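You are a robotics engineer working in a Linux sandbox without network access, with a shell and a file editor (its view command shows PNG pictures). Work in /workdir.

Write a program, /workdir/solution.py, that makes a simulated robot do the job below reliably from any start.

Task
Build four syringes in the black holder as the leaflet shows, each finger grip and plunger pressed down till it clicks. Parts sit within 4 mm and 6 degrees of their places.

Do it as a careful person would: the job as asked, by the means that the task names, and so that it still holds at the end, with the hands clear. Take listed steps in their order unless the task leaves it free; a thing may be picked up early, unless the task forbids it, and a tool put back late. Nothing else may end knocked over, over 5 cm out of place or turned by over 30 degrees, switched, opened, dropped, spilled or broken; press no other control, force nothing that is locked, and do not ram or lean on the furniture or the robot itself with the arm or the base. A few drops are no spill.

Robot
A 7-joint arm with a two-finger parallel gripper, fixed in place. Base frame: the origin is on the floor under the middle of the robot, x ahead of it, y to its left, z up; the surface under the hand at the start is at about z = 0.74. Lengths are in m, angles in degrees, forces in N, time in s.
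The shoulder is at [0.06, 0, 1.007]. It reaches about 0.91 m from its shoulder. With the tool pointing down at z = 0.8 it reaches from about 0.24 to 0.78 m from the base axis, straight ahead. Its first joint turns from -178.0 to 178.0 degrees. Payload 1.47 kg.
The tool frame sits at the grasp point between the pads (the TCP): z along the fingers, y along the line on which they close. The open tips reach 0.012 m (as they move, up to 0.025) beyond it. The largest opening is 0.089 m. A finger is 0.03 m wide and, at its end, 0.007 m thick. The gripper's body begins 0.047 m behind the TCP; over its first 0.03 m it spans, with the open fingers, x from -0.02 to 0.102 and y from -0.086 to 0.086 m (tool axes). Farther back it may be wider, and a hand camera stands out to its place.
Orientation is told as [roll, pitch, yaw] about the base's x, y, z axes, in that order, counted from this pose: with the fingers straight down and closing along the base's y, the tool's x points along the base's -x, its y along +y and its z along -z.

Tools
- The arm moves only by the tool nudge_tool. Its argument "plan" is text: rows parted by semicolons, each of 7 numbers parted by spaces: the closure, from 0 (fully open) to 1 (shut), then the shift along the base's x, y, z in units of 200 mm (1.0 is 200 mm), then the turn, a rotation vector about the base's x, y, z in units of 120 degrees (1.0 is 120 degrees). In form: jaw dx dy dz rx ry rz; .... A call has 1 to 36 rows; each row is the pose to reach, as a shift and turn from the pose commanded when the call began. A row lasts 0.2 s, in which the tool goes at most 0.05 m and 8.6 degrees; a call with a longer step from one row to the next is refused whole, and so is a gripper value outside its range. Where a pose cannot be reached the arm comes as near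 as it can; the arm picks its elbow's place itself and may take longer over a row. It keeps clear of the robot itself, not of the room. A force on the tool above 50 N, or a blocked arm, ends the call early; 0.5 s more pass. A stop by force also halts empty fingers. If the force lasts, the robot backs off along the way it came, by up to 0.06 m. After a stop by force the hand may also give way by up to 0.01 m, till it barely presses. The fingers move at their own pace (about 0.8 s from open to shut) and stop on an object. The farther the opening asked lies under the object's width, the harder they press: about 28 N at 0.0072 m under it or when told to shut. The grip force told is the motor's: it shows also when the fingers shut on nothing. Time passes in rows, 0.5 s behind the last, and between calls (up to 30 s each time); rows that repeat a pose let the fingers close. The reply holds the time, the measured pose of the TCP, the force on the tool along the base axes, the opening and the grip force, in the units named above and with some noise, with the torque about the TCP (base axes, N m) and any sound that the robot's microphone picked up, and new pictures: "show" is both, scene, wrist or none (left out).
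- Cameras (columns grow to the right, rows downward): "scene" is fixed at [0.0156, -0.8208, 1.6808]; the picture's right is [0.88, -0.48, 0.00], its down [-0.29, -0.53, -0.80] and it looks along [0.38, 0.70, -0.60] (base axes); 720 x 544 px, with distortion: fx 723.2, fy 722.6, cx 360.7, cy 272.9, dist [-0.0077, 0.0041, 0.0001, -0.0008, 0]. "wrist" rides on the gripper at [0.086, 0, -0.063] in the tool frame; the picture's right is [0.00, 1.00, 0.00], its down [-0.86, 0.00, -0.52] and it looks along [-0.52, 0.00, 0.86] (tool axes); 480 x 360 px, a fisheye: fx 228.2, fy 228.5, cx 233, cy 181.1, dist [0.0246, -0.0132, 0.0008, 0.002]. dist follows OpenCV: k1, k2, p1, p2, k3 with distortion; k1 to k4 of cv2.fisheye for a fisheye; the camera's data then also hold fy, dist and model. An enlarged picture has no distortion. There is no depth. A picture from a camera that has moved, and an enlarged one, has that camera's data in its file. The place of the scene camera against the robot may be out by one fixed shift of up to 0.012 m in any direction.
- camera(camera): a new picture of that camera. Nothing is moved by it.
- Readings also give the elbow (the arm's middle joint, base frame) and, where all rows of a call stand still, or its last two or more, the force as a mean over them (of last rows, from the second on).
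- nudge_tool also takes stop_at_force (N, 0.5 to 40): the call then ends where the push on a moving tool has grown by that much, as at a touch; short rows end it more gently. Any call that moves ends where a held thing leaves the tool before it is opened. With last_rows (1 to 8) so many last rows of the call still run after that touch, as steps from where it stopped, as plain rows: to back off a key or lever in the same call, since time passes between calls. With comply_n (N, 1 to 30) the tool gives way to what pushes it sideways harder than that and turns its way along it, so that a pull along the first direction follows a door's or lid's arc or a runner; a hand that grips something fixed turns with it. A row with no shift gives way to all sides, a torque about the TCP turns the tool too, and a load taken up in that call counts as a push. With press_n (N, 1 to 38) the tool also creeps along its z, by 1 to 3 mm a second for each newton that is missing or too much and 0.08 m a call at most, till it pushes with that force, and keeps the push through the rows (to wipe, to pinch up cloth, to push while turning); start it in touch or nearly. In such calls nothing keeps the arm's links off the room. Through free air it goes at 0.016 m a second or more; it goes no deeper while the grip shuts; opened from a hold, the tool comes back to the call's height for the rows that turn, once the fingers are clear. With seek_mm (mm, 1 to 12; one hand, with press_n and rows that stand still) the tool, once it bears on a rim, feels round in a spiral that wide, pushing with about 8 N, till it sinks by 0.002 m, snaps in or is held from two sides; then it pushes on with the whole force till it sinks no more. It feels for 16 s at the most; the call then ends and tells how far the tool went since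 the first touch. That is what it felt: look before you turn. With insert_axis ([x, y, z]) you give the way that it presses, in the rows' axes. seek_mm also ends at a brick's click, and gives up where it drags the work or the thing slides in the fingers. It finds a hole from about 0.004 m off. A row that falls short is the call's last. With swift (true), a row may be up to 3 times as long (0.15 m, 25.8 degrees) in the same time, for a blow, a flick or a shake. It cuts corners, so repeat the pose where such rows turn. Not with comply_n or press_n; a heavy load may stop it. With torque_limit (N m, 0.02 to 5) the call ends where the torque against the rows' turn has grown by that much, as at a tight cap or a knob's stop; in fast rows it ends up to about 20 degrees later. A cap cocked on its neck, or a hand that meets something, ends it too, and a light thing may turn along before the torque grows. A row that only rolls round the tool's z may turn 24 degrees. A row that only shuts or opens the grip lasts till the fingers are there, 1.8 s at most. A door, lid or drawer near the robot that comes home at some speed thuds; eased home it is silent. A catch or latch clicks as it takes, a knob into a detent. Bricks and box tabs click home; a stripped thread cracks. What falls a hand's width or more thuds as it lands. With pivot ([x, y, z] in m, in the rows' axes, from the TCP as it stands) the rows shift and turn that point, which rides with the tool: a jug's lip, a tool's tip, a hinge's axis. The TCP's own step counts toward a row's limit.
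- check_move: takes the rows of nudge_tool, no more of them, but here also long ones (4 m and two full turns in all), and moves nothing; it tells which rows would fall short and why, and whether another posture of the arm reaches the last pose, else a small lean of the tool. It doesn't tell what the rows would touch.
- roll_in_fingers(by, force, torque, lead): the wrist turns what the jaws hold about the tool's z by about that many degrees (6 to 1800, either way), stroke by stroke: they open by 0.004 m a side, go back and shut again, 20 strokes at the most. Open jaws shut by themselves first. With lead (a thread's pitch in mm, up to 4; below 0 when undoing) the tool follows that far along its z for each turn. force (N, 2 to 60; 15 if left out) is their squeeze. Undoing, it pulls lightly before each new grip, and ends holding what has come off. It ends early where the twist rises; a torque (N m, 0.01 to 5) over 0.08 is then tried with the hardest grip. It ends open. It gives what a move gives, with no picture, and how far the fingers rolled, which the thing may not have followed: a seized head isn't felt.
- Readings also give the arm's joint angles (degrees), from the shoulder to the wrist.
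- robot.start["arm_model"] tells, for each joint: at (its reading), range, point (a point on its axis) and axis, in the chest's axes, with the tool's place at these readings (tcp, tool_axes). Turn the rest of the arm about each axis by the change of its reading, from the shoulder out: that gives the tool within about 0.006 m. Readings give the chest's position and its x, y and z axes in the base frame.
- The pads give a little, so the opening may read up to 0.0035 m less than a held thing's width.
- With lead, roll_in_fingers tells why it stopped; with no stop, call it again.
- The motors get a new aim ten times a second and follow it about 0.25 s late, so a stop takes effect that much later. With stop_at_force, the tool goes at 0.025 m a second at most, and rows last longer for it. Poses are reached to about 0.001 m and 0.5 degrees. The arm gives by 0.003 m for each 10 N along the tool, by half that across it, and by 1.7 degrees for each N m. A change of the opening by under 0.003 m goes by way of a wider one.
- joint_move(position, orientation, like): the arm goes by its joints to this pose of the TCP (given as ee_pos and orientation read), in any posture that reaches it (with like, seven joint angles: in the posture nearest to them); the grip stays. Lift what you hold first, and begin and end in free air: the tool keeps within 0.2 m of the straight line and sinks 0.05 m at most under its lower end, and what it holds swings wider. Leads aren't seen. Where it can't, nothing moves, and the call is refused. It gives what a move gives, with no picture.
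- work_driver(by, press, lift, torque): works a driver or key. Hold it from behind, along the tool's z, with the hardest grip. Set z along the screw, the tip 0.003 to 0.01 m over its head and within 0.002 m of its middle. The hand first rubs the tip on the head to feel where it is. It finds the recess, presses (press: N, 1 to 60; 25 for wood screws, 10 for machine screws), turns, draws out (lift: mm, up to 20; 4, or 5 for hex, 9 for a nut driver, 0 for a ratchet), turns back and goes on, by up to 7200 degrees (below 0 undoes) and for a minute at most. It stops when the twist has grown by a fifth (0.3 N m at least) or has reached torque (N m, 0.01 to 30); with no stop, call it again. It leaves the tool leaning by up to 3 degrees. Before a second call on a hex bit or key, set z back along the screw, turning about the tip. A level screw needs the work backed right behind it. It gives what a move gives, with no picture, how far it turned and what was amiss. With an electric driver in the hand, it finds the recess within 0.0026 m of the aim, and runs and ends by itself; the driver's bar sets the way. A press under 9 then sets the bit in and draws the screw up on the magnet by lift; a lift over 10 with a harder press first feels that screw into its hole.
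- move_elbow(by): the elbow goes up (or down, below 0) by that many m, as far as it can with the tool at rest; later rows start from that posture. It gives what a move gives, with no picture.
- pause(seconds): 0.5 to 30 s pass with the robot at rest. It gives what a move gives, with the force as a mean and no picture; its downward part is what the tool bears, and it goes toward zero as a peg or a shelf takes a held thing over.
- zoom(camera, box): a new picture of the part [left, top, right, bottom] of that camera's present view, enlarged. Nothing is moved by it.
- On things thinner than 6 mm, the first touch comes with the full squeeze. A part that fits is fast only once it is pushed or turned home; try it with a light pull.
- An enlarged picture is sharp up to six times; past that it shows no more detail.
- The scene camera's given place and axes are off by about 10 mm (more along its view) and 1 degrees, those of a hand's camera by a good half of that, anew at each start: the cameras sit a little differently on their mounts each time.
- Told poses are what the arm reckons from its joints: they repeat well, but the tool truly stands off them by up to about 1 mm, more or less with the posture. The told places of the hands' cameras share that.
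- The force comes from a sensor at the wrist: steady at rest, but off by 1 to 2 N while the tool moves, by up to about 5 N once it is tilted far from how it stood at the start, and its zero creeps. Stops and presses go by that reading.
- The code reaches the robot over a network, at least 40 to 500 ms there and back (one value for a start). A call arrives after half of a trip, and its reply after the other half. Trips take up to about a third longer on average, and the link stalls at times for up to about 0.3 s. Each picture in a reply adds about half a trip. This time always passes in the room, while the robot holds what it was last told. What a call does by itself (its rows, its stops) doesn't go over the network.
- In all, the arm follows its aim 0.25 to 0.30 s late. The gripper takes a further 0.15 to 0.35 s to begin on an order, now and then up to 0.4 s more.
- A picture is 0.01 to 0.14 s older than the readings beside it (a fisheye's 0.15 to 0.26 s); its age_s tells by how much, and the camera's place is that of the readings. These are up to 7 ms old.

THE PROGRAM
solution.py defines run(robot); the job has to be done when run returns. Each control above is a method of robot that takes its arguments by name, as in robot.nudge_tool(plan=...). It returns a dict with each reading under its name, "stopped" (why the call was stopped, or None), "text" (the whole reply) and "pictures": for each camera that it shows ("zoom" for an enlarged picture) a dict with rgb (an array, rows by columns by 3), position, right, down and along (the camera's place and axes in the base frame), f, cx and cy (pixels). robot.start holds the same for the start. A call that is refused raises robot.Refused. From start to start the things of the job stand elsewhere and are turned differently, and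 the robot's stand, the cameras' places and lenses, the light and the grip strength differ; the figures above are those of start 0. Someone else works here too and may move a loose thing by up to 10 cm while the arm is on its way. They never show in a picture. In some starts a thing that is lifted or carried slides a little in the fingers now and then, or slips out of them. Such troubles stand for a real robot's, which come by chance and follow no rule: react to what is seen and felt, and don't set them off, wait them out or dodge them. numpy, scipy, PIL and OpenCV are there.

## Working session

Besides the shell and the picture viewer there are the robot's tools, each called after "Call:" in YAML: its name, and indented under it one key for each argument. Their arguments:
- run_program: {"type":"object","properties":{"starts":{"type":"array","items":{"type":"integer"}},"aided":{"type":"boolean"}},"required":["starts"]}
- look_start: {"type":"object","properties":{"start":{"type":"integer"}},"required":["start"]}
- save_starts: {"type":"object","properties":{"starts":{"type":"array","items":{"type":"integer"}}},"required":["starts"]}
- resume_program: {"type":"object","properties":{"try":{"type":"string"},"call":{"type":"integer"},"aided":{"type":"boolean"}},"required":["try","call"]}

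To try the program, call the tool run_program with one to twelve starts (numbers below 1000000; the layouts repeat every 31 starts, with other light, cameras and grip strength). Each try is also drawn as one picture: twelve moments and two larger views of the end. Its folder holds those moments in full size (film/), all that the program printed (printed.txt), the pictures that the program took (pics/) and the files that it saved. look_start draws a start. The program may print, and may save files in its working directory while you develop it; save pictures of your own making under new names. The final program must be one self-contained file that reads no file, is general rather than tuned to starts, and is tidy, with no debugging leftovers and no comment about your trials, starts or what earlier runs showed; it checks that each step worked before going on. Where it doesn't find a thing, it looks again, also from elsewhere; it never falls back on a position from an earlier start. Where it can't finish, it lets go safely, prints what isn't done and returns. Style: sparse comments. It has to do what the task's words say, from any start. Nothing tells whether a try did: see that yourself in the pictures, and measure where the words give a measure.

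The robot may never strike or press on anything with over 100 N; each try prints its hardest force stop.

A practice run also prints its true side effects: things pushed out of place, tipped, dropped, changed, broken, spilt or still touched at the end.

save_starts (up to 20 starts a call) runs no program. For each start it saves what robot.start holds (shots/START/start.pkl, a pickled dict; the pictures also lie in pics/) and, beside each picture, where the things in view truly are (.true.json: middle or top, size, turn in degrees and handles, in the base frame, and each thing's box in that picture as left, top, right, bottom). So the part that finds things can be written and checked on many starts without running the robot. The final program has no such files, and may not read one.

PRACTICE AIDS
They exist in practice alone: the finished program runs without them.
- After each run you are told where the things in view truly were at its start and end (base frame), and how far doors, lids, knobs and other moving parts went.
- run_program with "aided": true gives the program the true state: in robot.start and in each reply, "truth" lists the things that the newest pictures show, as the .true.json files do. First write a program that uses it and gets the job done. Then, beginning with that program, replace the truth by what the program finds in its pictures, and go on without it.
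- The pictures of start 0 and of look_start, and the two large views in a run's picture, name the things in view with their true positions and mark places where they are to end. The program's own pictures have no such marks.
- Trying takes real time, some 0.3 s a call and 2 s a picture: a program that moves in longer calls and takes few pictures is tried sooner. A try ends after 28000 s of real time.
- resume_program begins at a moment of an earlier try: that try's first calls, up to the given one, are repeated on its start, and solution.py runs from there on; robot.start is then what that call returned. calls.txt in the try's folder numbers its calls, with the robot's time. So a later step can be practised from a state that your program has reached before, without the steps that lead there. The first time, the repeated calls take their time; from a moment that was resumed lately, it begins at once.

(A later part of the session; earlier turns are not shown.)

View /workdir/v/a.png

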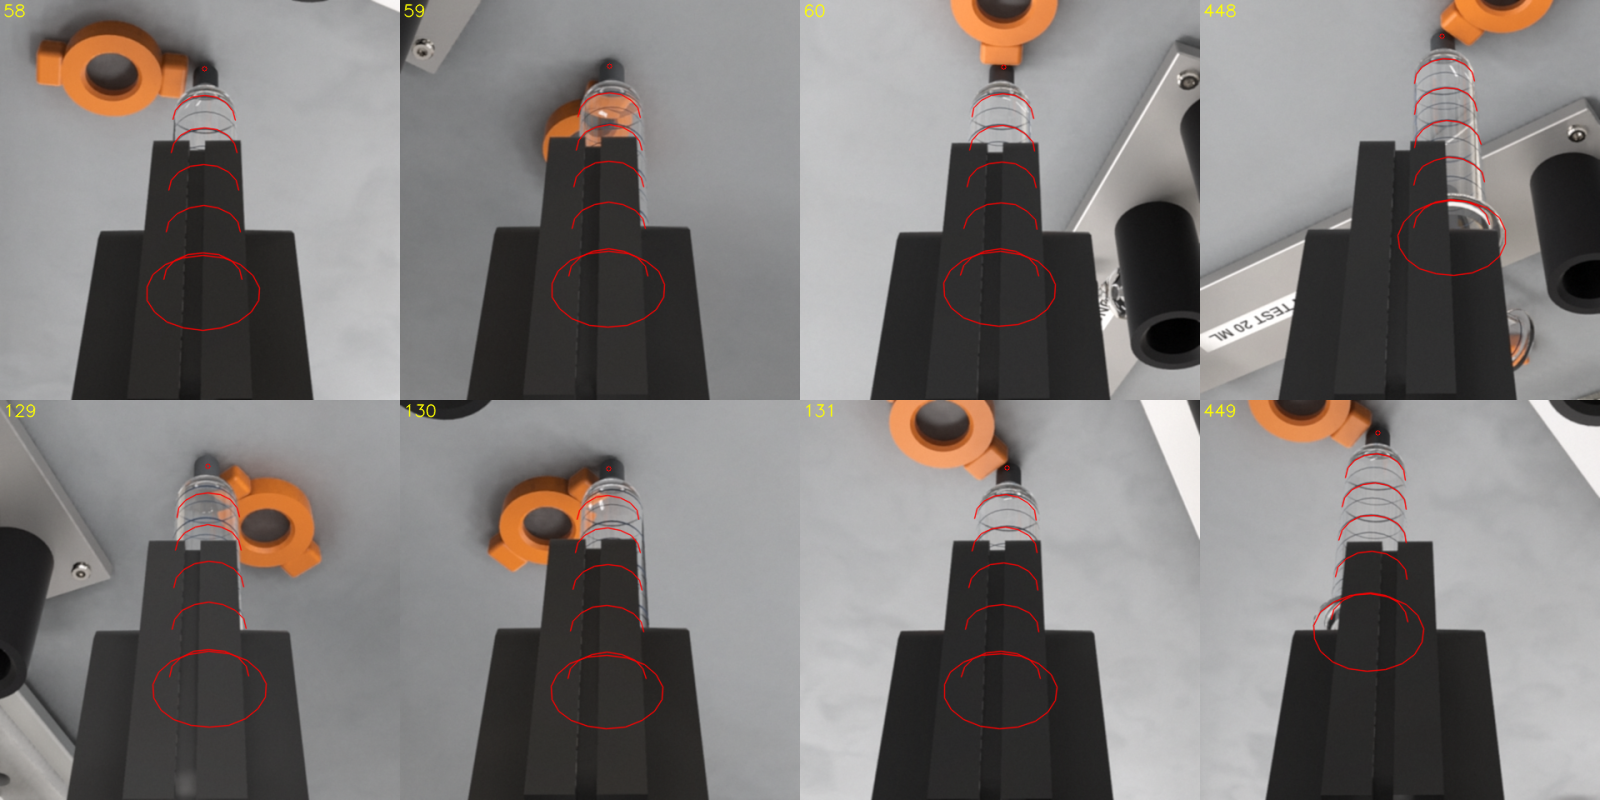

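```bash
cd /workdir; wc -l src/*.py; cat src/a_geometry.py src/b_view.py
```

```text
  171 src/a_geometry.py
  330 src/b_view.py
  226 src/c_find.py
  173 src/d_arm.py
  118 src/e_move.py
  178 src/f_parts.py
  207 src/g_bench.py
   82 src/h_plan.py
  307 src/i_job.py
 1792 total
"""Builds four syringes in the holder: barrels, then finger grips, then plungers."""
import collections
import contextlib
import itertools
from functools import partial

import cv2
import numpy as np
from scipy.spatial.transform import Rotation

RNG = np.random.default_rng(0)
X, Y, Z = np.eye(3)
DOWN = np.diag([-1.0, 1.0, -1.0])

# Sizes in metres. A barrel's or plunger's frame sits at its tip, z along it;
# a grip's in the middle of its underside, x along its wings; the holder's on the table.
TABLE, CEILING = 0.74, 0.16
SOCKETS = (-0.160, -0.095, 0.095, 0.160)
PLATE, SOCKET_TOP, SOCKET_R = 0.008, 0.064, 0.018
BARREL_LEN, BARREL_R, FLANGE_R = 0.107, 0.0113, 0.016
RINGS = 0.0315 + 0.00882 * np.arange(9) - 0.00025 * (np.arange(9) % 2)
GRIP_R, WING, GRIP_H, GRIP_SINK = 0.0195, 0.029, 0.010, 0.005
PLUNGER_LEN, DISC_R, PLUNGER_SEAT = 0.110, 0.0125, 0.027
MIDDLE = 0.5 * BARREL_LEN * Z
BARREL_PROFILE = np.array([(0.0, 0.003), (0.003, 0.005), (0.026, BARREL_R), (0.104, FLANGE_R), (BARREL_LEN, FLANGE_R)])
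RACK_FLOOR = 0.012
LEAFLET_LEAN = np.array([0.458, 0.0, 0.889])
MAX_OPEN, MAX_LEAN, HOVER = 0.089, 1.1, 0.05
LENS = np.array([0.086, 0.0, -0.063])
MAX_STEPS, MAX_SETBACKS = 120, 24


class Trouble(Exception):
    """A step went wrong and has to be tried afresh."""


# ---------------------------------------------------------------- geometry

def unit(v):
    v = np.asarray(v, float)
    return v / (np.linalg.norm(v, axis=-1, keepdims=True) + 1e-12)


def turn(vector):
    return Rotation.from_rotvec(vector).as_matrix()


def turn_of(matrix):
    return Rotation.from_matrix(matrix).as_rotvec()


def wrap(angle):
    return (angle + np.pi) % (2 * np.pi) - np.pi


def angle_between(a, b):
    return np.arccos(np.clip((unit(a) * unit(b)).sum(-1), -1, 1))


def frame(position=(0, 0, 0), axes=np.eye(3)):
    position, axes = np.asarray(position, float), np.asarray(axes, float)
    pose = np.zeros(np.broadcast_shapes(position.shape[:-1], axes.shape[:-2]) + (4, 4))
    pose[..., :3, :3], pose[..., :3, 3], pose[..., 3, 3] = axes, position, 1
    return pose


def axes_along(z):
    """Axes whose z is the given direction, reached by the shortest turn."""
    z = unit(z)
    side = np.cross(Z, z) + 1e-9 * X
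    return turn(unit(side) * np.arctan2(np.linalg.norm(side, axis=-1), z[..., 2])[..., None])


def apply(pose, points):
    points = np.asarray(points, float)
    if points.ndim == 1:
        return pose[..., :3, :3] @ points + pose[..., :3, 3]
    return points @ np.swapaxes(pose[..., :3, :3], -1, -2) + pose[..., None, :3, 3]


def shifted(pose, shift):
    return frame(pose[..., :3, 3] + shift, pose[..., :3, :3])


def twisted(pose, twist, pivot):
    """The pose shifted by twist[:3] and turned by twist[3:] about a point of its own."""
    axes = turn(twist[..., 3:6]) @ pose[..., :3, :3]
    return frame(apply(pose, pivot) + twist[..., :3] - axes @ pivot, axes)


def twist_between(start, goal):
    return np.append(goal[:3, 3] - start[:3, 3], turn_of(goal[:3, :3] @ start[:3, :3].T))


def backed(tool, distance):
    return tool @ frame(-distance * Z)


def heading(v):
    return np.arctan2(v[..., 1], v[..., 0])


def circle(radius, z, count=48):
    a = np.linspace(0, 2 * np.pi, count, endpoint=False)
    return np.column_stack([radius * np.cos(a), radius * np.sin(a), np.full(count, z)])


def revolved(profile, count=16):
    return np.vstack([circle(radius, level, count) for level, radius in profile])


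def box_points(low, high, spacing):
    """Points on the surface of a box."""
    ticks = [np.linspace(a, b, 1 + int(np.ceil(abs(b - a) / spacing))) for a, b in zip(low, high)]
    grid = np.stack(np.meshgrid(*ticks), -1).reshape(-1, 3)
    return grid[(np.isclose(grid, low) | np.isclose(grid, high)).any(1)]


class Solid:
    """A box (three half sizes) or a cylinder (radius, half height) to keep clear of."""

    def __init__(self, pose, middle, half, margin):
        self.inverse = np.linalg.inv(pose @ frame(middle))
        self.half, self.margin = np.array(half, float), margin

    def room(self, points):
        p = np.abs(self.inverse[:3, :3] @ points.T + self.inverse[:3, 3:])
        if len(self.half) == 2:
            p = np.array([np.hypot(p[0], p[1]), p[2]])
        p -= self.half[:, None]
        return np.linalg.norm(np.maximum(p, 0), axis=0) + np.minimum(p.max(0), 0) - self.margin


def room(solids, points):
    """The distance of each point from the nearest solid, up to 0.1 m."""
    flat = points.reshape(-1, 3)
    least, low, high = np.full(len(flat), 0.1), flat.min(0), flat.max(0)
    for solid in solids:
        if solid.room((low + high)[None] / 2)[0] < np.linalg.norm(high - low) / 2 + 0.1:
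            least = np.minimum(least, solid.room(flat))
    return least.reshape(points.shape[:-1])


def finger_reach(width):
    """How far the fingertips stand out beyond the TCP; they swing on 55 mm links."""
    return np.sqrt(0.055 ** 2 - (0.0355 - (MAX_OPEN - width) / 2) ** 2) - 0.030


def finger_blocks(width):
    y, z = width / 2, finger_reach(width)
    blocks = [((-0.016, y, z - 0.045), (0.016, y + 0.007, z)),
              ((-0.009, y + 0.007, z - 0.045), (0.009, y + 0.015, z - 0.016)),
              ((-0.015, y + 0.003, z - 0.062), (0.015, y + 0.024, z - 0.039)),
              ((-0.012, y + 0.015, z - 0.085), (0.012, y + 0.046, z - 0.052))]
    return blocks + [((a[0], -b[1], a[2]), (b[0], -a[1], b[2])) for a, b in blocks]


BODY_BLOCKS = [((-0.023, -0.052, -0.085), (0.023, 0.052, -0.047)),
               ((-0.033, -0.052, -0.130), (0.033, 0.052, -0.085)),
               ((-0.060, -0.030, -0.140), (-0.030, 0.030, -0.088)),
               ((0.070, -0.016, -0.092), (0.105, 0.016, -0.047)),
               ((0.030, -0.006, -0.115), (0.085, 0.006, -0.075)),
               ((-0.045, -0.045, -0.200), (0.045, 0.045, -0.130))]
BODY_POINTS = np.vstack([box_points(np.array(a) - 0.004, np.array(b) + 0.004, 0.02) for a, b in BODY_BLOCKS]
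                        + [circle(r, z, 12) for r, z in ((0.06, -0.2), (0.075, -0.25), (0.06, -0.31))])


def hand_points(*widths):
    """Points on the hand, with the fingers at each of the given openings."""
    blocks = [block for width in widths for block in finger_blocks(width)]
    return np.vstack([box_points(a, b, 0.011 if b[2] > 0 else 0.018) for a, b in blocks] + [BODY_POINTS])


# ---------------------------------------------------------------- pictures

class View:
    """A picture of the hand camera. `mount` is its error: shift, turn and focal scale."""

    def __init__(self, picture, mount, tool, width):
        self.picture, self.mount, self.tool, self.width = picture, mount, tool, width
        self.rgb = np.asarray(picture["rgb"], np.uint8)
        self.told_axes = np.column_stack([picture[k] for k in ("right", "down", "along")])
        self.focal = np.array([picture["f"], picture.get("fy", picture["f"])], float)
        self.centre = np.array([picture["cx"], picture["cy"]], float)
        self.dist = picture["dist"] if picture.get("model") == "fisheye" else None
        self.maps, self.mask = {}, "open"

    @property
    def eye(self):
        return self.picture["position"] + self.told_axes @ self.mount[:3]

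    @property
    def axes(self):
        return self.told_axes @ cv2.Rodrigues(self.mount[3:6].copy())[0]

    def bent(self, angle):
        return angle * np.polyval([*self.dist[3::-1], 1], angle * angle)

    def pixel_of(self, d):
        if self.dist is None:
            plane = d[..., :2] / np.maximum(d[..., 2:], 1e-3)
        else:
            r = np.hypot(d[..., :1], d[..., 1:2]) + 1e-9
            plane = d[..., :2] / r * self.bent(np.minimum(np.arctan2(r, d[..., 2:]), 1.5))
        return plane * self.focal * (1 + self.mount[6]) + self.centre

    def direction_of(self, pixels):
        plane = (pixels - self.centre) / (self.focal * (1 + self.mount[6]))
        if self.dist is None:
            return unit(np.concatenate([plane, np.ones_like(plane[..., :1])], -1))
        r = np.linalg.norm(plane, axis=-1, keepdims=True) + 1e-9
        angle = r * r / self.bent(r)
        return np.concatenate([plane / r * np.sin(angle), np.cos(angle)], -1)

    def project(self, points):
        return self.pixel_of((points - self.eye) @ self.axes)

    def rays(self, pixels):
        return self.direction_of(pixels) @ self.axes.T

    def on_level(self, pixels, z):
        rays = self.rays(pixels)
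        return self.eye + rays * ((z - self.eye[2]) / np.minimum(rays[..., 2], -0.05))[..., None]

    def whole(self, name):
        if name not in self.maps:
            self.maps[name] = getattr(self, "map_" + name)()
        return self.maps[name]

    def read(self, name, pixels):
        image = self.whole(name)
        flat = np.clip(pixels, -9, 9999).astype(np.float32).reshape(-1, 2)
        values = cv2.remap(image, np.resize(flat, (len(flat) // 1000 + 1, 1000, 2)), None, cv2.INTER_LINEAR)
        return values.reshape((-1,) + image.shape[2:])[:len(flat)].reshape(pixels.shape[:-1] + image.shape[2:])

    def sees(self, pixels):
        return self.read(self.mask, pixels) > 0

    def erase(self, points):
        """Takes the lines of a thing that has been found out of the picture."""
        cv2.fillConvexPoly(self.whole("lines"), cv2.convexHull(self.project(points).astype(np.int32)), (0, 0))

    def map_filled(self):
        filled = np.array(self.picture.get("filled", np.ones(self.rgb.shape[:2], np.uint8)), np.uint8)
        if self.dist is not None:
            filled &= cv2.circle(np.zeros_like(filled), self.centre.astype(int), int(1.07 * self.focal[0]), 1, -1)
        return filled

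    def map_open(self):
        """1 where the picture shows the room, 0 on the hand and outside the lens's circle."""
        seen = self.map_filled()
        for low, high in finger_blocks(self.width) + BODY_BLOCKS[:1]:
            pixels = self.project(apply(self.tool, box_points(np.array(low) - 4e-4, np.array(high) + 4e-4, 0.01)))
            cv2.fillConvexPoly(seen, cv2.convexHull(np.clip(pixels, -2e4, 2e4).astype(np.int32)), 0)
        return cv2.erode(seen, np.ones((5, 5)), borderValue=0)

    def map_grey(self):
        pixels = self.rgb[::3, ::3][self.whole("open")[::3, ::3] > 0]
        top = pixels.max(1, initial=0)
        grey = pixels[(pixels.min(1, initial=255) > 0.68 * top) & (top > 50) & (top < 250)]
        return np.median(grey, 0) if len(grey) > 100 else np.full(3, 128)

    def even(self, channel):
        """A colour channel relative to the picture's usual grey."""
        return cv2.GaussianBlur(self.rgb[..., channel] / np.float32(self.whole("grey")[channel]), (0, 0), 0.6)

    def warmth(self):
        red, blue = self.even(0), self.even(2)
        return (red - blue) / (red + blue + 0.15)

    def map_orange(self):
        return np.clip(self.warmth() / 0.5, 0, 1)

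    def map_brown(self):
        return np.clip((self.warmth() - 0.08) / 0.2, 0, 1)

    def map_blue(self):
        return np.clip(-self.warmth() / 0.4, 0, 1)

    def map_dark(self):
        return np.clip(1 - np.maximum(self.even(0), self.even(2)), -0.1, 1)

    def map_pale(self):
        return np.log(np.minimum(self.even(0), self.even(2)) + 0.1)

    def map_edges(self):
        """Edges, as vectors at twice the angle of their normals."""
        x, y = (cv2.Sobel(np.log(self.even(0) + 0.15), -1, *order, scale=0.125) for order in ((1, 0), (0, 1)))
        return np.dstack([x * x - y * y, 2 * x * y]) * (self.whole("open") / (x * x + y * y + 0.0004))[..., None]

    def map_lines(self):
        """Thin dark lines, told like the edges."""
        dents = cv2.morphologyEx(np.log(self.even(0) + 0.15), cv2.MORPH_BLACKHAT, np.ones((7, 7)))
        dents = cv2.GaussianBlur(dents, (0, 0), 0.9)
        xx, yy, xy = (cv2.Sobel(dents, -1, *order, scale=-0.25) for order in ((2, 0), (0, 2), (1, 1)))
        lines = np.dstack([xx - yy, 2 * xy])
        lines *= ((xx + yy > 0) * self.whole("open") / (np.hypot(xx - yy, 2 * xy) + 0.03))[..., None]
        return lines

    def map_wide_lines(self):
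        return cv2.GaussianBlur(self.whole("lines"), (0, 0), 1.5) * 1.8


def stitched(whole, tiles, scale):
    """The enlarged tiles of one fisheye view, joined to a sharper fisheye view."""
    size = tuple(int(n * scale) for n in whole.rgb.shape[1::-1])
    rays = whole.rays(np.dstack(np.indices(whole.rgb.shape[:2])[::-1]).astype(float))
    total, weight = np.zeros(size[::-1] + (3,), np.uint8), np.zeros(size[::-1], np.float32)
    for tile in sorted(tiles, key=lambda tile: tile.focal[0]):
        pixels = tile.pixel_of(rays @ tile.axes).astype(np.float32)
        inside = (pixels > 0).all(2) & (pixels < tile.rgb.shape[1::-1]).all(2)
        gain = np.median((whole.rgb[inside] + 1.0) / (cv2.remap(tile.rgb, pixels, None, cv2.INTER_LINEAR)[inside] + 1.0), 0)
        left, top, width, height = cv2.boundingRect(inside.astype(np.uint8))
        pixels = cv2.resize(pixels[top:top + height, left:left + width], None, fx=scale, fy=scale)
        part = np.s_[top * scale:(top + height) * scale, left * scale:(left + width) * scale]
        depth = np.minimum(pixels - 2, np.float32(tile.rgb.shape[1::-1]) - 3 - pixels).min(2)
        share = np.where(weight[part] > 0, np.clip(depth / 20, 0, 1), depth > 0).astype(np.float32)
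        evened = np.clip(tile.rgb * gain, 0, 255).astype(np.uint8)
        total[part] = cv2.blendLinear(cv2.remap(evened, pixels, None, cv2.INTER_CUBIC), total[part], share, 1 - share)
        weight[part] += share
    (f, fy), (cx, cy) = whole.focal * scale, (whole.centre + 0.5) * scale - 0.5
    picture = dict(whole.picture, rgb=total, f=f, fy=fy, cx=cx, cy=cy, filled=weight > 0)
    return View(picture, whole.mount, whole.tool, whole.width)


# ---------------------------------------------------------------- searching by score

def climb(score, pose, spread, pivot, rounds=12, count=200, shrink=0.75):
    """Random search round a pose, in shrinking steps."""
    spread, best = np.array(spread, float), score(pose[None])[0]
    for _ in range(rounds):
        twists = RNG.normal(size=(count, 6)) * spread * RNG.uniform(0.2, 1, (count, 1))
        trials = twisted(pose, twists, pivot)
        values = score(trials)
        mean = twisted(pose, twists[np.argsort(-values)[:count // 20]].mean(0), pivot)
        for trial, value in ((trials[values.argmax()], values.max()), (mean, score(mean[None])[0])):
            if value > best:
                pose, best = trial, value
        spread *= shrink
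    return pose, best


def distinct(finds, pivot, apart, least):
    kept = []
    for pose, value in sorted(finds, key=lambda find: -find[1]):
        if value > least and all(np.linalg.norm(apply(pose, pivot) - apply(p, pivot)) > apart for p, _ in kept):
            kept.append((pose, value))
    return kept


def search(score, seeds, spread, pivot, apart, starts, least, **effort):
    """Climbs from the best seeds; gives (pose, score) of the distinct finds, best first."""
    if not len(seeds):
        return []
    values = np.concatenate([score(seeds[i:i + 1000]) for i in range(0, len(seeds), 1000)])
    places, finds = apply(seeds, pivot), []
    while len(finds) < starts and np.isfinite(values.max()):
        i = values.argmax()
        finds.append(climb(score, seeds[i], spread, pivot, **effort))
        values[np.linalg.norm(places - places[i], axis=1) < apart / 2] = -np.inf
    return distinct(finds, pivot, apart, least)


def contrast(views, signal, inner, outer):
    """Scores poses by how much more of a signal their inner probes show than their outer ones."""
    probes = np.vstack([inner, outer])

    def score(poses):
        points = apply(poses, probes)
        total = weight = 0
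        for view in views:
            pixels = view.project(points)
            values, seen = view.read(signal, pixels), view.sees(pixels)
            seen = seen[:, :len(inner)] & seen[:, len(inner):]
            total = total + (seen * np.clip(values[:, :len(inner)] - values[:, len(inner):], -0.6, 0.6)).sum(1)
            weight = weight + seen.sum(1)
        return total / (weight + 0.3 * len(inner))
    return score


def spots(views, signal, least, z, count):
    """Random places on a level where the views show a signal."""
    places = [np.zeros((0, 3))]
    for view in views:
        rows, columns = np.nonzero((view.whole(signal) > least) & (view.whole("open") > 0))
        places.append(view.on_level(np.column_stack([columns, rows]).astype(float), z))
    places = np.vstack(places)
    places = places[(np.hypot(places[:, 0], places[:, 1]) < 1.25) & (places[:, 0] > 0.1)]
    return places[RNG.integers(len(places), size=count)] if len(places) else places


def flat_seeds(places, anchors):
    """Level poses, turned at random, with one of their anchors on each place."""
    axes = turn(RNG.uniform(-np.pi, np.pi, (len(places), 1)) * Z)
    anchors = np.asarray(anchors, float)[RNG.integers(len(anchors), size=len(places))]
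    return frame(places - (axes @ anchors[..., None])[..., 0], axes)


# ---------------------------------------------------------------- fitting outlines

def rounded_box(low, high, radius):
    ways = unit([w for w in itertools.product((-1, 0, 1), repeat=3) if any(w)])
    corners = box_points(np.array(low) + radius, np.array(high) - radius, 1)
    return (corners[:, None] + radius * ways).reshape(-1, 3)


def cylinder(radius, low, high):
    return np.vstack([circle(radius, low), circle(radius, high)])


HOLDER_SHAPE = [(cylinder(SOCKET_R, PLATE, SOCKET_TOP) + y * Y, "dark") for y in SOCKETS]
GRIP_SHAPE = [(cylinder(GRIP_R, 0, GRIP_H), "orange")] + [
    (rounded_box((0.0185, -0.0078, 0), (WING, 0.0078, GRIP_H), 0.0015) * (side, 1, 1), "orange") for side in (1, -1)]
PLUNGER_SHAPE, PLUNGER_HEAD = (
    [(cylinder(DISC_R - 0.0004, PLUNGER_LEN - 0.003, PLUNGER_LEN), "blue"),
     (np.vstack([box_points((-x, -y, foot), (x, y, PLUNGER_LEN - 0.003), 1)
                 for x, y in ((0.0068, 0.001), (0.001, 0.0068))]), "blue")] for foot in (0.014, 0.087))
PLUNGER_SHAPE.append((cylinder(0.00925, 0.001, 0.012), "dark"))


def outline(view, shape, pose):
    """Points of a shape on its outline in a view, their normals in the picture and their signals."""
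    pixels = [view.project(apply(pose, points)).astype(np.float32) for points, _ in shape]
    hulls = [cv2.convexHull(p, returnPoints=False)[:, 0] for p in pixels]
    parts = []
    for k, ((points, signal), hull) in enumerate(zip(shape, hulls)):
        loop = np.append(hull, hull[0])
        along = np.append(0, np.cumsum(np.linalg.norm(np.diff(pixels[k][loop], axis=0), axis=1)))
        at = np.interp(np.linspace(0, along[-1], int(np.clip(along[-1] / 5, 12, 120)), endpoint=False),
                       along, np.arange(len(loop)))
        first, share = at.astype(int), (at % 1)[:, None]
        own = points[loop[first]] * (1 - share) + points[loop[first + 1]] * share
        normal = unit(pixels[k][loop[first + 1]] - pixels[k][loop[first]]) @ [[0, -1], [1, 0]]
        middle = view.project(apply(pose, own))
        free = view.sees(middle - 3 * normal)
        for other in set(range(len(shape))) - {k}:
            free &= np.array([cv2.pointPolygonTest(pixels[other][hulls[other]], tuple(p), True) < -3 for p in middle])
        parts.append((own[free], normal[free], np.full(free.sum(), signal)))
    return [np.concatenate(column) for column in zip(*parts)]


def trace(view, shape, pose, reach):
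    """Finds the picture's edges within `reach` metres of a shape's outline.

    Gives the outline's own points, their normals, the edge pixels and which were found.
    """
    own, normal, signals = outline(view, shape, pose)
    if not len(own):
        return own, normal, normal, np.zeros(0, bool)
    middle = view.project(apply(pose, own))
    scale = view.focal[0] / np.linalg.norm(apply(pose, own.mean(0)) - view.eye)

    def read(pixels):
        values = np.zeros(pixels.shape[:2])
        for signal in set(signals):
            values[signals == signal] = view.read(signal, pixels[signals == signal])
        return np.where(view.sees(pixels), values, np.nan)

    if reach > 0.004:
        ticks = np.arange(-reach, reach, 0.001) * scale
        shifts = np.stack(np.meshgrid(ticks, ticks), -1).reshape(-1, 2)
        inner, outer = (read((middle + side * 0.0015 * scale * normal)[:, None] + shifts) for side in (-1, 1))
        middle, reach = middle + shifts[np.nansum(np.clip(inner - outer, -0.4, 0.4), 0).argmax()], 0.003
    steps = np.arange(-max(3, round(reach * scale)), max(3, round(reach * scale)) + 0.1, 0.5)
    values = read(middle[:, None] + steps[:, None] * normal[:, None])
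    fall = np.nan_to_num(values[:, :-4] - values[:, 4:])
    best = (fall * (1 - 0.3 * np.abs(steps[2:-2]) / steps[-1]))[:, 1:-1].argmax(1) + 1
    a, b, c = (fall[np.arange(len(best)), best + d] for d in (-1, 0, 1))
    offset = steps[best + 2] + 0.25 * np.clip((c - a) / np.maximum(2 * b - a - c, 1e-6), -1, 1)
    return own, normal, middle + offset[:, None] * normal, b > 0.07


def fit_outline(views, shape, pose, spread, reaches=(0.008, 0.003, 0.003, 0.0015, 0.001, 0.001), mount_spread=None):
    """Fits a pose, and if asked the camera's mount, to the edges in the views.

    `spread` is how far each may be from the guess. Gives the pose and the share of its outline that fits.
    """
    pivot, mount = np.vstack([points for points, _ in shape]).mean(0), views[0].mount
    spread = np.concatenate([spread, [] if mount_spread is None else mount_spread])
    x = np.concatenate([np.zeros(6), mount])[:len(spread)]

    def misfits(x, traces):
        mount[:len(x) - 6] = x[6:]
        moved, parts = twisted(pose, x, pivot), []
        for view, (own, normal, edge, _) in zip(views, traces):
            points = apply(moved, own)
            size = np.linalg.norm(points - view.eye, axis=1) / view.focal[0]
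            parts.append(((view.project(points) - edge) * normal).sum(1) * size)
        return np.concatenate(parts)

    for reach in reaches:
        traces = [trace(view, shape, twisted(pose, x, pivot), reach) for view in views]
        found = np.concatenate([t[3] for t in traces])
        for _ in range(3):
            errors = misfits(x, traces)
            slopes = np.column_stack([(misfits(x + 1e-5 * e, traces) - errors) / 1e-5 for e in np.eye(len(x))])
            weights = found / (1 + (4 * errors / reach) ** 2) ** 2 / 0.001 ** 2
            x = x - np.linalg.solve(slopes.T * weights @ slopes + np.diag(spread ** -2),
                                    slopes.T * weights @ errors + x / spread ** 2)
    good = found & (np.abs(misfits(x, traces)) < 0.0007)
    return twisted(pose, x, pivot), good.sum() / max(len(good), 40)
```

```bash
cd /workdir; cat src/c_find.py
```

```text
# ---------------------------------------------------------------- finding things

FLAT = np.array([0.008, 0.008, 0, 0, 0, 0.08])


def arcs(poses, eye, levels, radius, degrees):
    """Points on circles round the poses' z axes; 0 degrees faces the eye."""
    tip, axis, angles = poses[:, :3, 3], poses[:, :3, 2], np.radians(degrees)[:, None]
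    side = unit(np.cross(axis, eye - tip))
    around = np.cos(angles) * np.cross(side, axis)[:, None] + np.sin(angles) * side[:, None]
    return tip[:, None, None] + np.reshape(levels, (-1, 1, 1)) * axis[:, None, None] + radius * around[:, None]


def round_contrast(views, signal, probes):
    """Scores the poses of a round thing; each probe is levels, inner radius, outer radius and angles."""
    def score(poses):
        total = weight = 0
        for view, (levels, inside, outside, degrees) in itertools.product(views, probes):
            inner, outer = (view.project(arcs(poses, view.eye, levels, r, degrees)) for r in (inside, outside))
            seen = view.sees(inner) & view.sees(outer)
            total = total + (seen * np.minimum(view.read(signal, inner) - view.read(signal, outer), 0.6)).sum((1, 2))
            weight = weight + seen.sum((1, 2))
        return total / (weight + 6)
    return score


def find_holder(views, table):
    """The holder's pose with x away from the robot, and how plainly all its sockets show."""
    socket = round_contrast(views, "dark", ((PLATE, 0.011, 0.027, (-80, -40, 0, 40, 80)), (0.036, 0.011, 0.027, (-90, 90)),
                                            (SOCKET_TOP, 0.011, 0.027, (100, 140, 180, 220, 260))))

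    def score(poses):
        each = np.array([socket(poses @ frame(y * Y)) for y in SOCKETS])
        return (each.mean(0) + each.min(0)) / 2

    seeds = flat_seeds(spots(views, "dark", 0.5, table + 0.04, 150000), [(0, y, 0.04) for y in SOCKETS])
    reach = np.linalg.norm(seeds[:, :2, 3], axis=1)
    seeds = seeds[(reach > 0.35) & (reach < 0.9) & (angle_between(seeds[:, :2, 0], seeds[:, :2, 3]) < 1)][:12000]
    finds = search(score, seeds, FLAT * (1, 1, 1, 1, 1, 0.5), 0 * Z, 0.03, 8, 0, rounds=8, count=100)
    return finds[0] if finds else (None, 0)


def scatter(holder, low, high, turns, count):
    """Random level poses in a stretch of the table, given in the holder's frame."""
    places = np.column_stack([RNG.uniform(low, high, (count, 2)), np.zeros(count)])
    return holder @ frame(places, turn(RNG.uniform(-turns, turns, (count, 1)) * Z))


def find_leaflet(views, holder):
    """The frame in the middle of the leaflet's lower edge, x towards its back."""
    def edges(step):
        points = [(y, step) for y in np.linspace(-0.19, 0.19, 12)]
        points += [(side * (0.21 - step), up) for side in (-1, 1) for up in np.linspace(0.02, 0.16, 5)]
        return np.array([y * Y + up * LEAFLET_LEAN for y, up in points])
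    rough, fine = (contrast(views, "pale", edges(step), edges(-step)) for step in (0.01, 0.004))
    seeds, spread = scatter(holder, (0.03, -0.25), (0.33, 0.3), 0.6, 20000), FLAT * (1, 1, 1, 1, 1, 0.5)
    return [climb(fine, pose, spread / 2, 0 * Z) for pose, _ in search(rough, seeds, spread, 0 * Z, 0.05, 5, 0.1)[:1]]


def find_stand(views, holder):
    holes = np.array([(0, y, 0.055) for y in (-0.075, -0.025, 0.025, 0.075)])
    steps = [(x, y, 0) for x in (-0.015, 0.015) for y in (-0.013, 0.013)]
    inner = np.array([hole + step for hole in holes for step in steps] * 2)
    outer = np.vstack([np.repeat(holes, 4, axis=0), inner[:16] * (2.2, 1, 1)])
    seeds = flat_seeds(spots(views, "pale", 0.25, holder[2, 3] + 0.055, 30000), inner)
    return search(contrast(views, "pale", inner, outer), seeds, FLAT * 0.7, 0 * Z, 0.04, 12, 0.12)[:1]


def find_cases(views, holder):
    edge = np.array([(-0.07, y, 0.0) for y in np.linspace(-0.11, 0.11, 6)]
                    + [(x, side * 0.125, 0.0) for x in (-0.05, -0.02, 0.01) for side in (-1, 1)])
    outward = np.where(edge[:, :1] < -0.06, -X, np.sign(edge[:, 1:2]) * Y)
    inner = np.vstack([edge - 0.01 * outward + 0.01 * Z, edge[6:] - 0.01 * outward[6:] + 0.08 * Z])
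    outer = np.vstack([edge + 0.01 * outward, edge[6:] + 0.015 * outward[6:] + 0.085 * Z])
    seeds = scatter(holder, (0.2, -0.55), (0.45, 0.65), 0.5, 20000)
    return search(contrast(views, "brown", inner, outer), seeds, FLAT, 0 * Z, 0.24, 6, 0.2)[:2]


def grip_score(views):
    ring = circle(0.015, GRIP_H, 12)
    wings = np.array([(side * 0.0245, y, GRIP_H) for side in (-1, 1) for y in (-0.002, 0.002)] * 3)
    beside = ring[np.abs(ring[:, 1]) > 0.01]
    inner = np.vstack([ring, beside, wings])
    outer = np.vstack([ring * (0.1, 0.1, 0.7), beside * (1.8, 1.8, 0.5), wings[:8] * (1, 7.5, 0.5), wings[8:] * (1.45, 1, 0.5)])
    return contrast(views, "orange", inner, outer)


def find_grips(views, table, wanted):
    seeds = flat_seeds(spots(views, "orange", 0.6, table + GRIP_H, 20000), circle(0.015, GRIP_H))
    return search(grip_score(views), seeds[wanted(seeds[:, :3, 3])], (0.003, 0.003, 0.001, 0, 0, 0.3), 0 * Z,
                  0.035, 16, 0.15, rounds=8, count=100)


def underhang(axes, profile):
    """How far the lowest point of a round part lies below its tip."""
    upness = axes[..., 2:]
    return (profile[:, 1] * np.sqrt(np.maximum(1 - upness ** 2, 0)) - profile[:, 0] * upness).max(-1)


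def drawn(view, signal, curves):
    """How well each point of the curves lies on a thin dark line."""
    pixels = view.project(curves)
    (x, y), lines = np.moveaxis(unit(np.gradient(pixels, axis=2)), -1, 0), view.read(signal, pixels)
    return lines[..., 0] * (y * y - x * x) - 2 * lines[..., 1] * x * y


def flange_score(view, poses):
    """How well the rim and the bore of a barrel's flange lie on edges."""
    def fit(radius):
        return drawn(view, "edges", arcs(poses, view.eye, BARREL_LEN - 0.001, radius, np.arange(0, 360, 12))).mean((1, 2))
    return (fit(0.0158) + fit(0.0098) - fit(0.0175) - fit(0.0075)) / 2


def barrel_score(views, signal="lines", table=None, count=9):
    """Scores poses by a barrel's printed rings, the rim of its flange and its dark cap."""
    def score(poses):
        total = 0
        for view in views:
            rings = drawn(view, signal, arcs(poses, view.eye, RINGS, BARREL_R, np.linspace(-60, 60, count))).mean(2)
            value = 0.5 * rings.mean(1) + 0.5 * np.sort(rings, 1)[:, 1:6].mean(1)
            if count > 3:
                rim = drawn(view, signal, arcs(poses, view.eye, 0.1064, 0.0153, np.arange(0, 360, 18)))
                cap = view.read("dark", view.project(arcs(poses, view.eye, (0.003, 0.006), 0.0085, (-90, 90))))
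                core = view.read("dark", view.project(arcs(poses, view.eye, (0.003, 0.006), 0.003, (-60, 60))))
                value += 0.3 * rim.mean((1, 2)) + 0.3 * np.clip(core - cap, -0.1, 0.3).mean((1, 2))
            ends = view.project(apply(poses, RINGS[[0, -1], None] * Z))
            total = total + value * np.clip(np.linalg.norm(ends[:, 0] - ends[:, 1], axis=1) / 20 - 1.6, 0, 1)
            if signal == "lines":
                total = total + 0.5 * flange_score(view, poses)
        if table is None:
            return total / len(views)
        gap = poses[:, 2, 3] - underhang(poses[:, :3, 2], BARREL_PROFILE) - table
        return total / len(views) - 20 * np.maximum(np.abs(gap - 0.0045) - 0.006, 0)
    return score


def barrel_seeds(view, table, count, wanted):
    """Resting barrels with one of their thick rings on a dark line of the picture."""
    lines = view.whole("lines")
    pixels = np.argwhere(cv2.magnitude(lines[..., 0], lines[..., 1]) > 0.3)[:, ::-1].astype(float)
    pixels = pixels[wanted(view.on_level(pixels, table + 0.01)) | wanted(view.on_level(pixels, table + 0.08))]
    if not len(pixels):
        return np.zeros((0, 4, 4))
    pixels = pixels[RNG.integers(len(pixels), size=count)]
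    line = view.read("lines", pixels)
    angle = np.arctan2(line[:, 1], line[:, 0]) / 2
    ray = view.rays(pixels)
    across = unit(np.cross(ray, view.rays(pixels + np.column_stack([np.cos(angle), np.sin(angle)]))))
    level = unit(np.cross(across, Z)) * RNG.choice((-1, 1), (count, 1))
    steep = unit(Z - across * across[:, 2:])
    kind = RNG.uniform(size=(count, 1))
    slope = np.where(kind < 0.45, RNG.normal(0.02, 0.04, kind.shape), RNG.uniform(0, np.pi / 2, kind.shape))
    axis = np.where((kind > 0.8) & (np.abs(across[:, 2:]) < 0.2), Z, np.cos(slope) * level + np.sin(slope) * steep)
    front = unit(np.cross(np.cross(axis, -ray), axis))
    offset = RNG.choice(RINGS[::2], (count, 1)) * axis + BARREL_R * front
    height = table + RNG.choice((0, 0, PLATE), count) + underhang(axis, BARREL_PROFILE) + offset[:, 2]
    seeds = frame(view.on_level(pixels, height) - offset, axes_along(axis))
    return seeds[wanted(apply(seeds, MIDDLE))]


def settle_barrel(views, pose, table=None, tries=1):
    """Refines a pose, minding that the rings also fit when shifted or, at rest, end for end."""
    wide, fine = barrel_score(views, "wide_lines", table), barrel_score(views, "lines", table)

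    def refined(pose):
        pose = climb(wide, pose, (0.003,) * 3 + (0.04,) * 3, MIDDLE, 8)[0]
        return climb(fine, pose, (0.001,) * 3 + (0.012,) * 3, MIDDLE, 10)

    finds = [refined(pose)] if tries > 1 else []
    pose = finds[0][0] if finds else pose
    ends = [pose] + [pose @ frame((RINGS[0] + RINGS[-1]) * Z, turn(np.pi * X))] * (table is not None)
    trials = np.array([end @ frame(k * (RINGS[2] - RINGS[0]) / 2 * Z) for end in ends for k in range(-4, 5)])
    finds += [refined(trial) for trial in trials[np.argsort(-barrel_score(views, "wide_lines")(trials))[:tries]]]
    return max(finds, key=lambda find: find[1])


def seated_barrel(view, upright_pose):
    """How a barrel leans in its socket, and how plainly its flange shows."""
    leans = np.array([(x, y, 0) for x, y in itertools.product(np.arange(-0.06, 0.06, 0.003), repeat=2)])
    poses = upright_pose @ frame(axes=turn(leans))
    scores = flange_score(view, poses) - 20 * (leans ** 2).sum(1)
    return poses[scores.argmax()], scores.max()


def find_barrels(views, table, wanted, count=150000, starts=40):
    """(pose, score) of the barrels that rest at wanted places, best first."""
    quick, seeds = barrel_score(views, "wide_lines", count=3), []
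    for view in views * (count // 10000 // len(views)):
        some = barrel_seeds(view, table, 10000, wanted)
        if len(some):
            seeds.append(some[np.argsort(-quick(some))[:300]])
    if not seeds:
        return []
    finds = search(barrel_score(views, "wide_lines", table), np.concatenate(seeds), (0.003,) * 3 + (0.05,) * 3, MIDDLE,
                   0.025, starts, 0.1, rounds=8, count=100)
    finds = distinct([settle_barrel(views, pose, table) for pose, _ in finds[:14]], MIDDLE, 0.018, 0.15)
    kept = []
    while finds and finds[0][1] > 0.15:
        kept.append(finds.pop(0))
        for view in views:
            view.erase(apply(kept[-1][0], revolved(BARREL_PROFILE[2:] * (1, 1.1))))
        score = barrel_score(views, "lines", table)
        finds = sorted(((pose, score(pose[None])[0]) for pose, _ in finds), key=lambda find: -find[1])
    for view in views:
        view.maps.clear()
    return kept


def plunger_score(views):
    return round_contrast(views, "blue", ((np.linspace(0.035, 0.085, 5), 0.002, 0.013, (-90, 90)),
                                          (0.109, 0.008, 0.017, np.linspace(80, 280, 10))))


def find_plungers(views, table, wanted):
    places = spots(views, "blue", 0.5, table + RACK_FLOOR + PLUNGER_LEN, 6000)
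    standing = frame(places - PLUNGER_LEN * Z)
    lying = flat_seeds(spots(views, "blue", 0.5, table + 0.011, 12000), np.outer(np.linspace(0.03, 0.11, 9), X) + 0.002 * Z)
    lying = lying @ frame(axes=turn((np.pi / 2 - 0.035) * Y))
    finds = []
    for seeds, spread, trust in ((standing, (0.004, 0.004, 0, 0, 0, 0), 1.4),
                                 (lying, (0.004, 0.004, 0.001, 0.02, 0.02, 0.1), 1)):
        finds += [(pose, trust * score) for pose, score in search(
            plunger_score(views), seeds[wanted(apply(seeds, MIDDLE))], spread, MIDDLE, 0.03, 20, 0.15, rounds=8, count=100)]
    return distinct(finds, MIDDLE, 0.025, 0.15)
```

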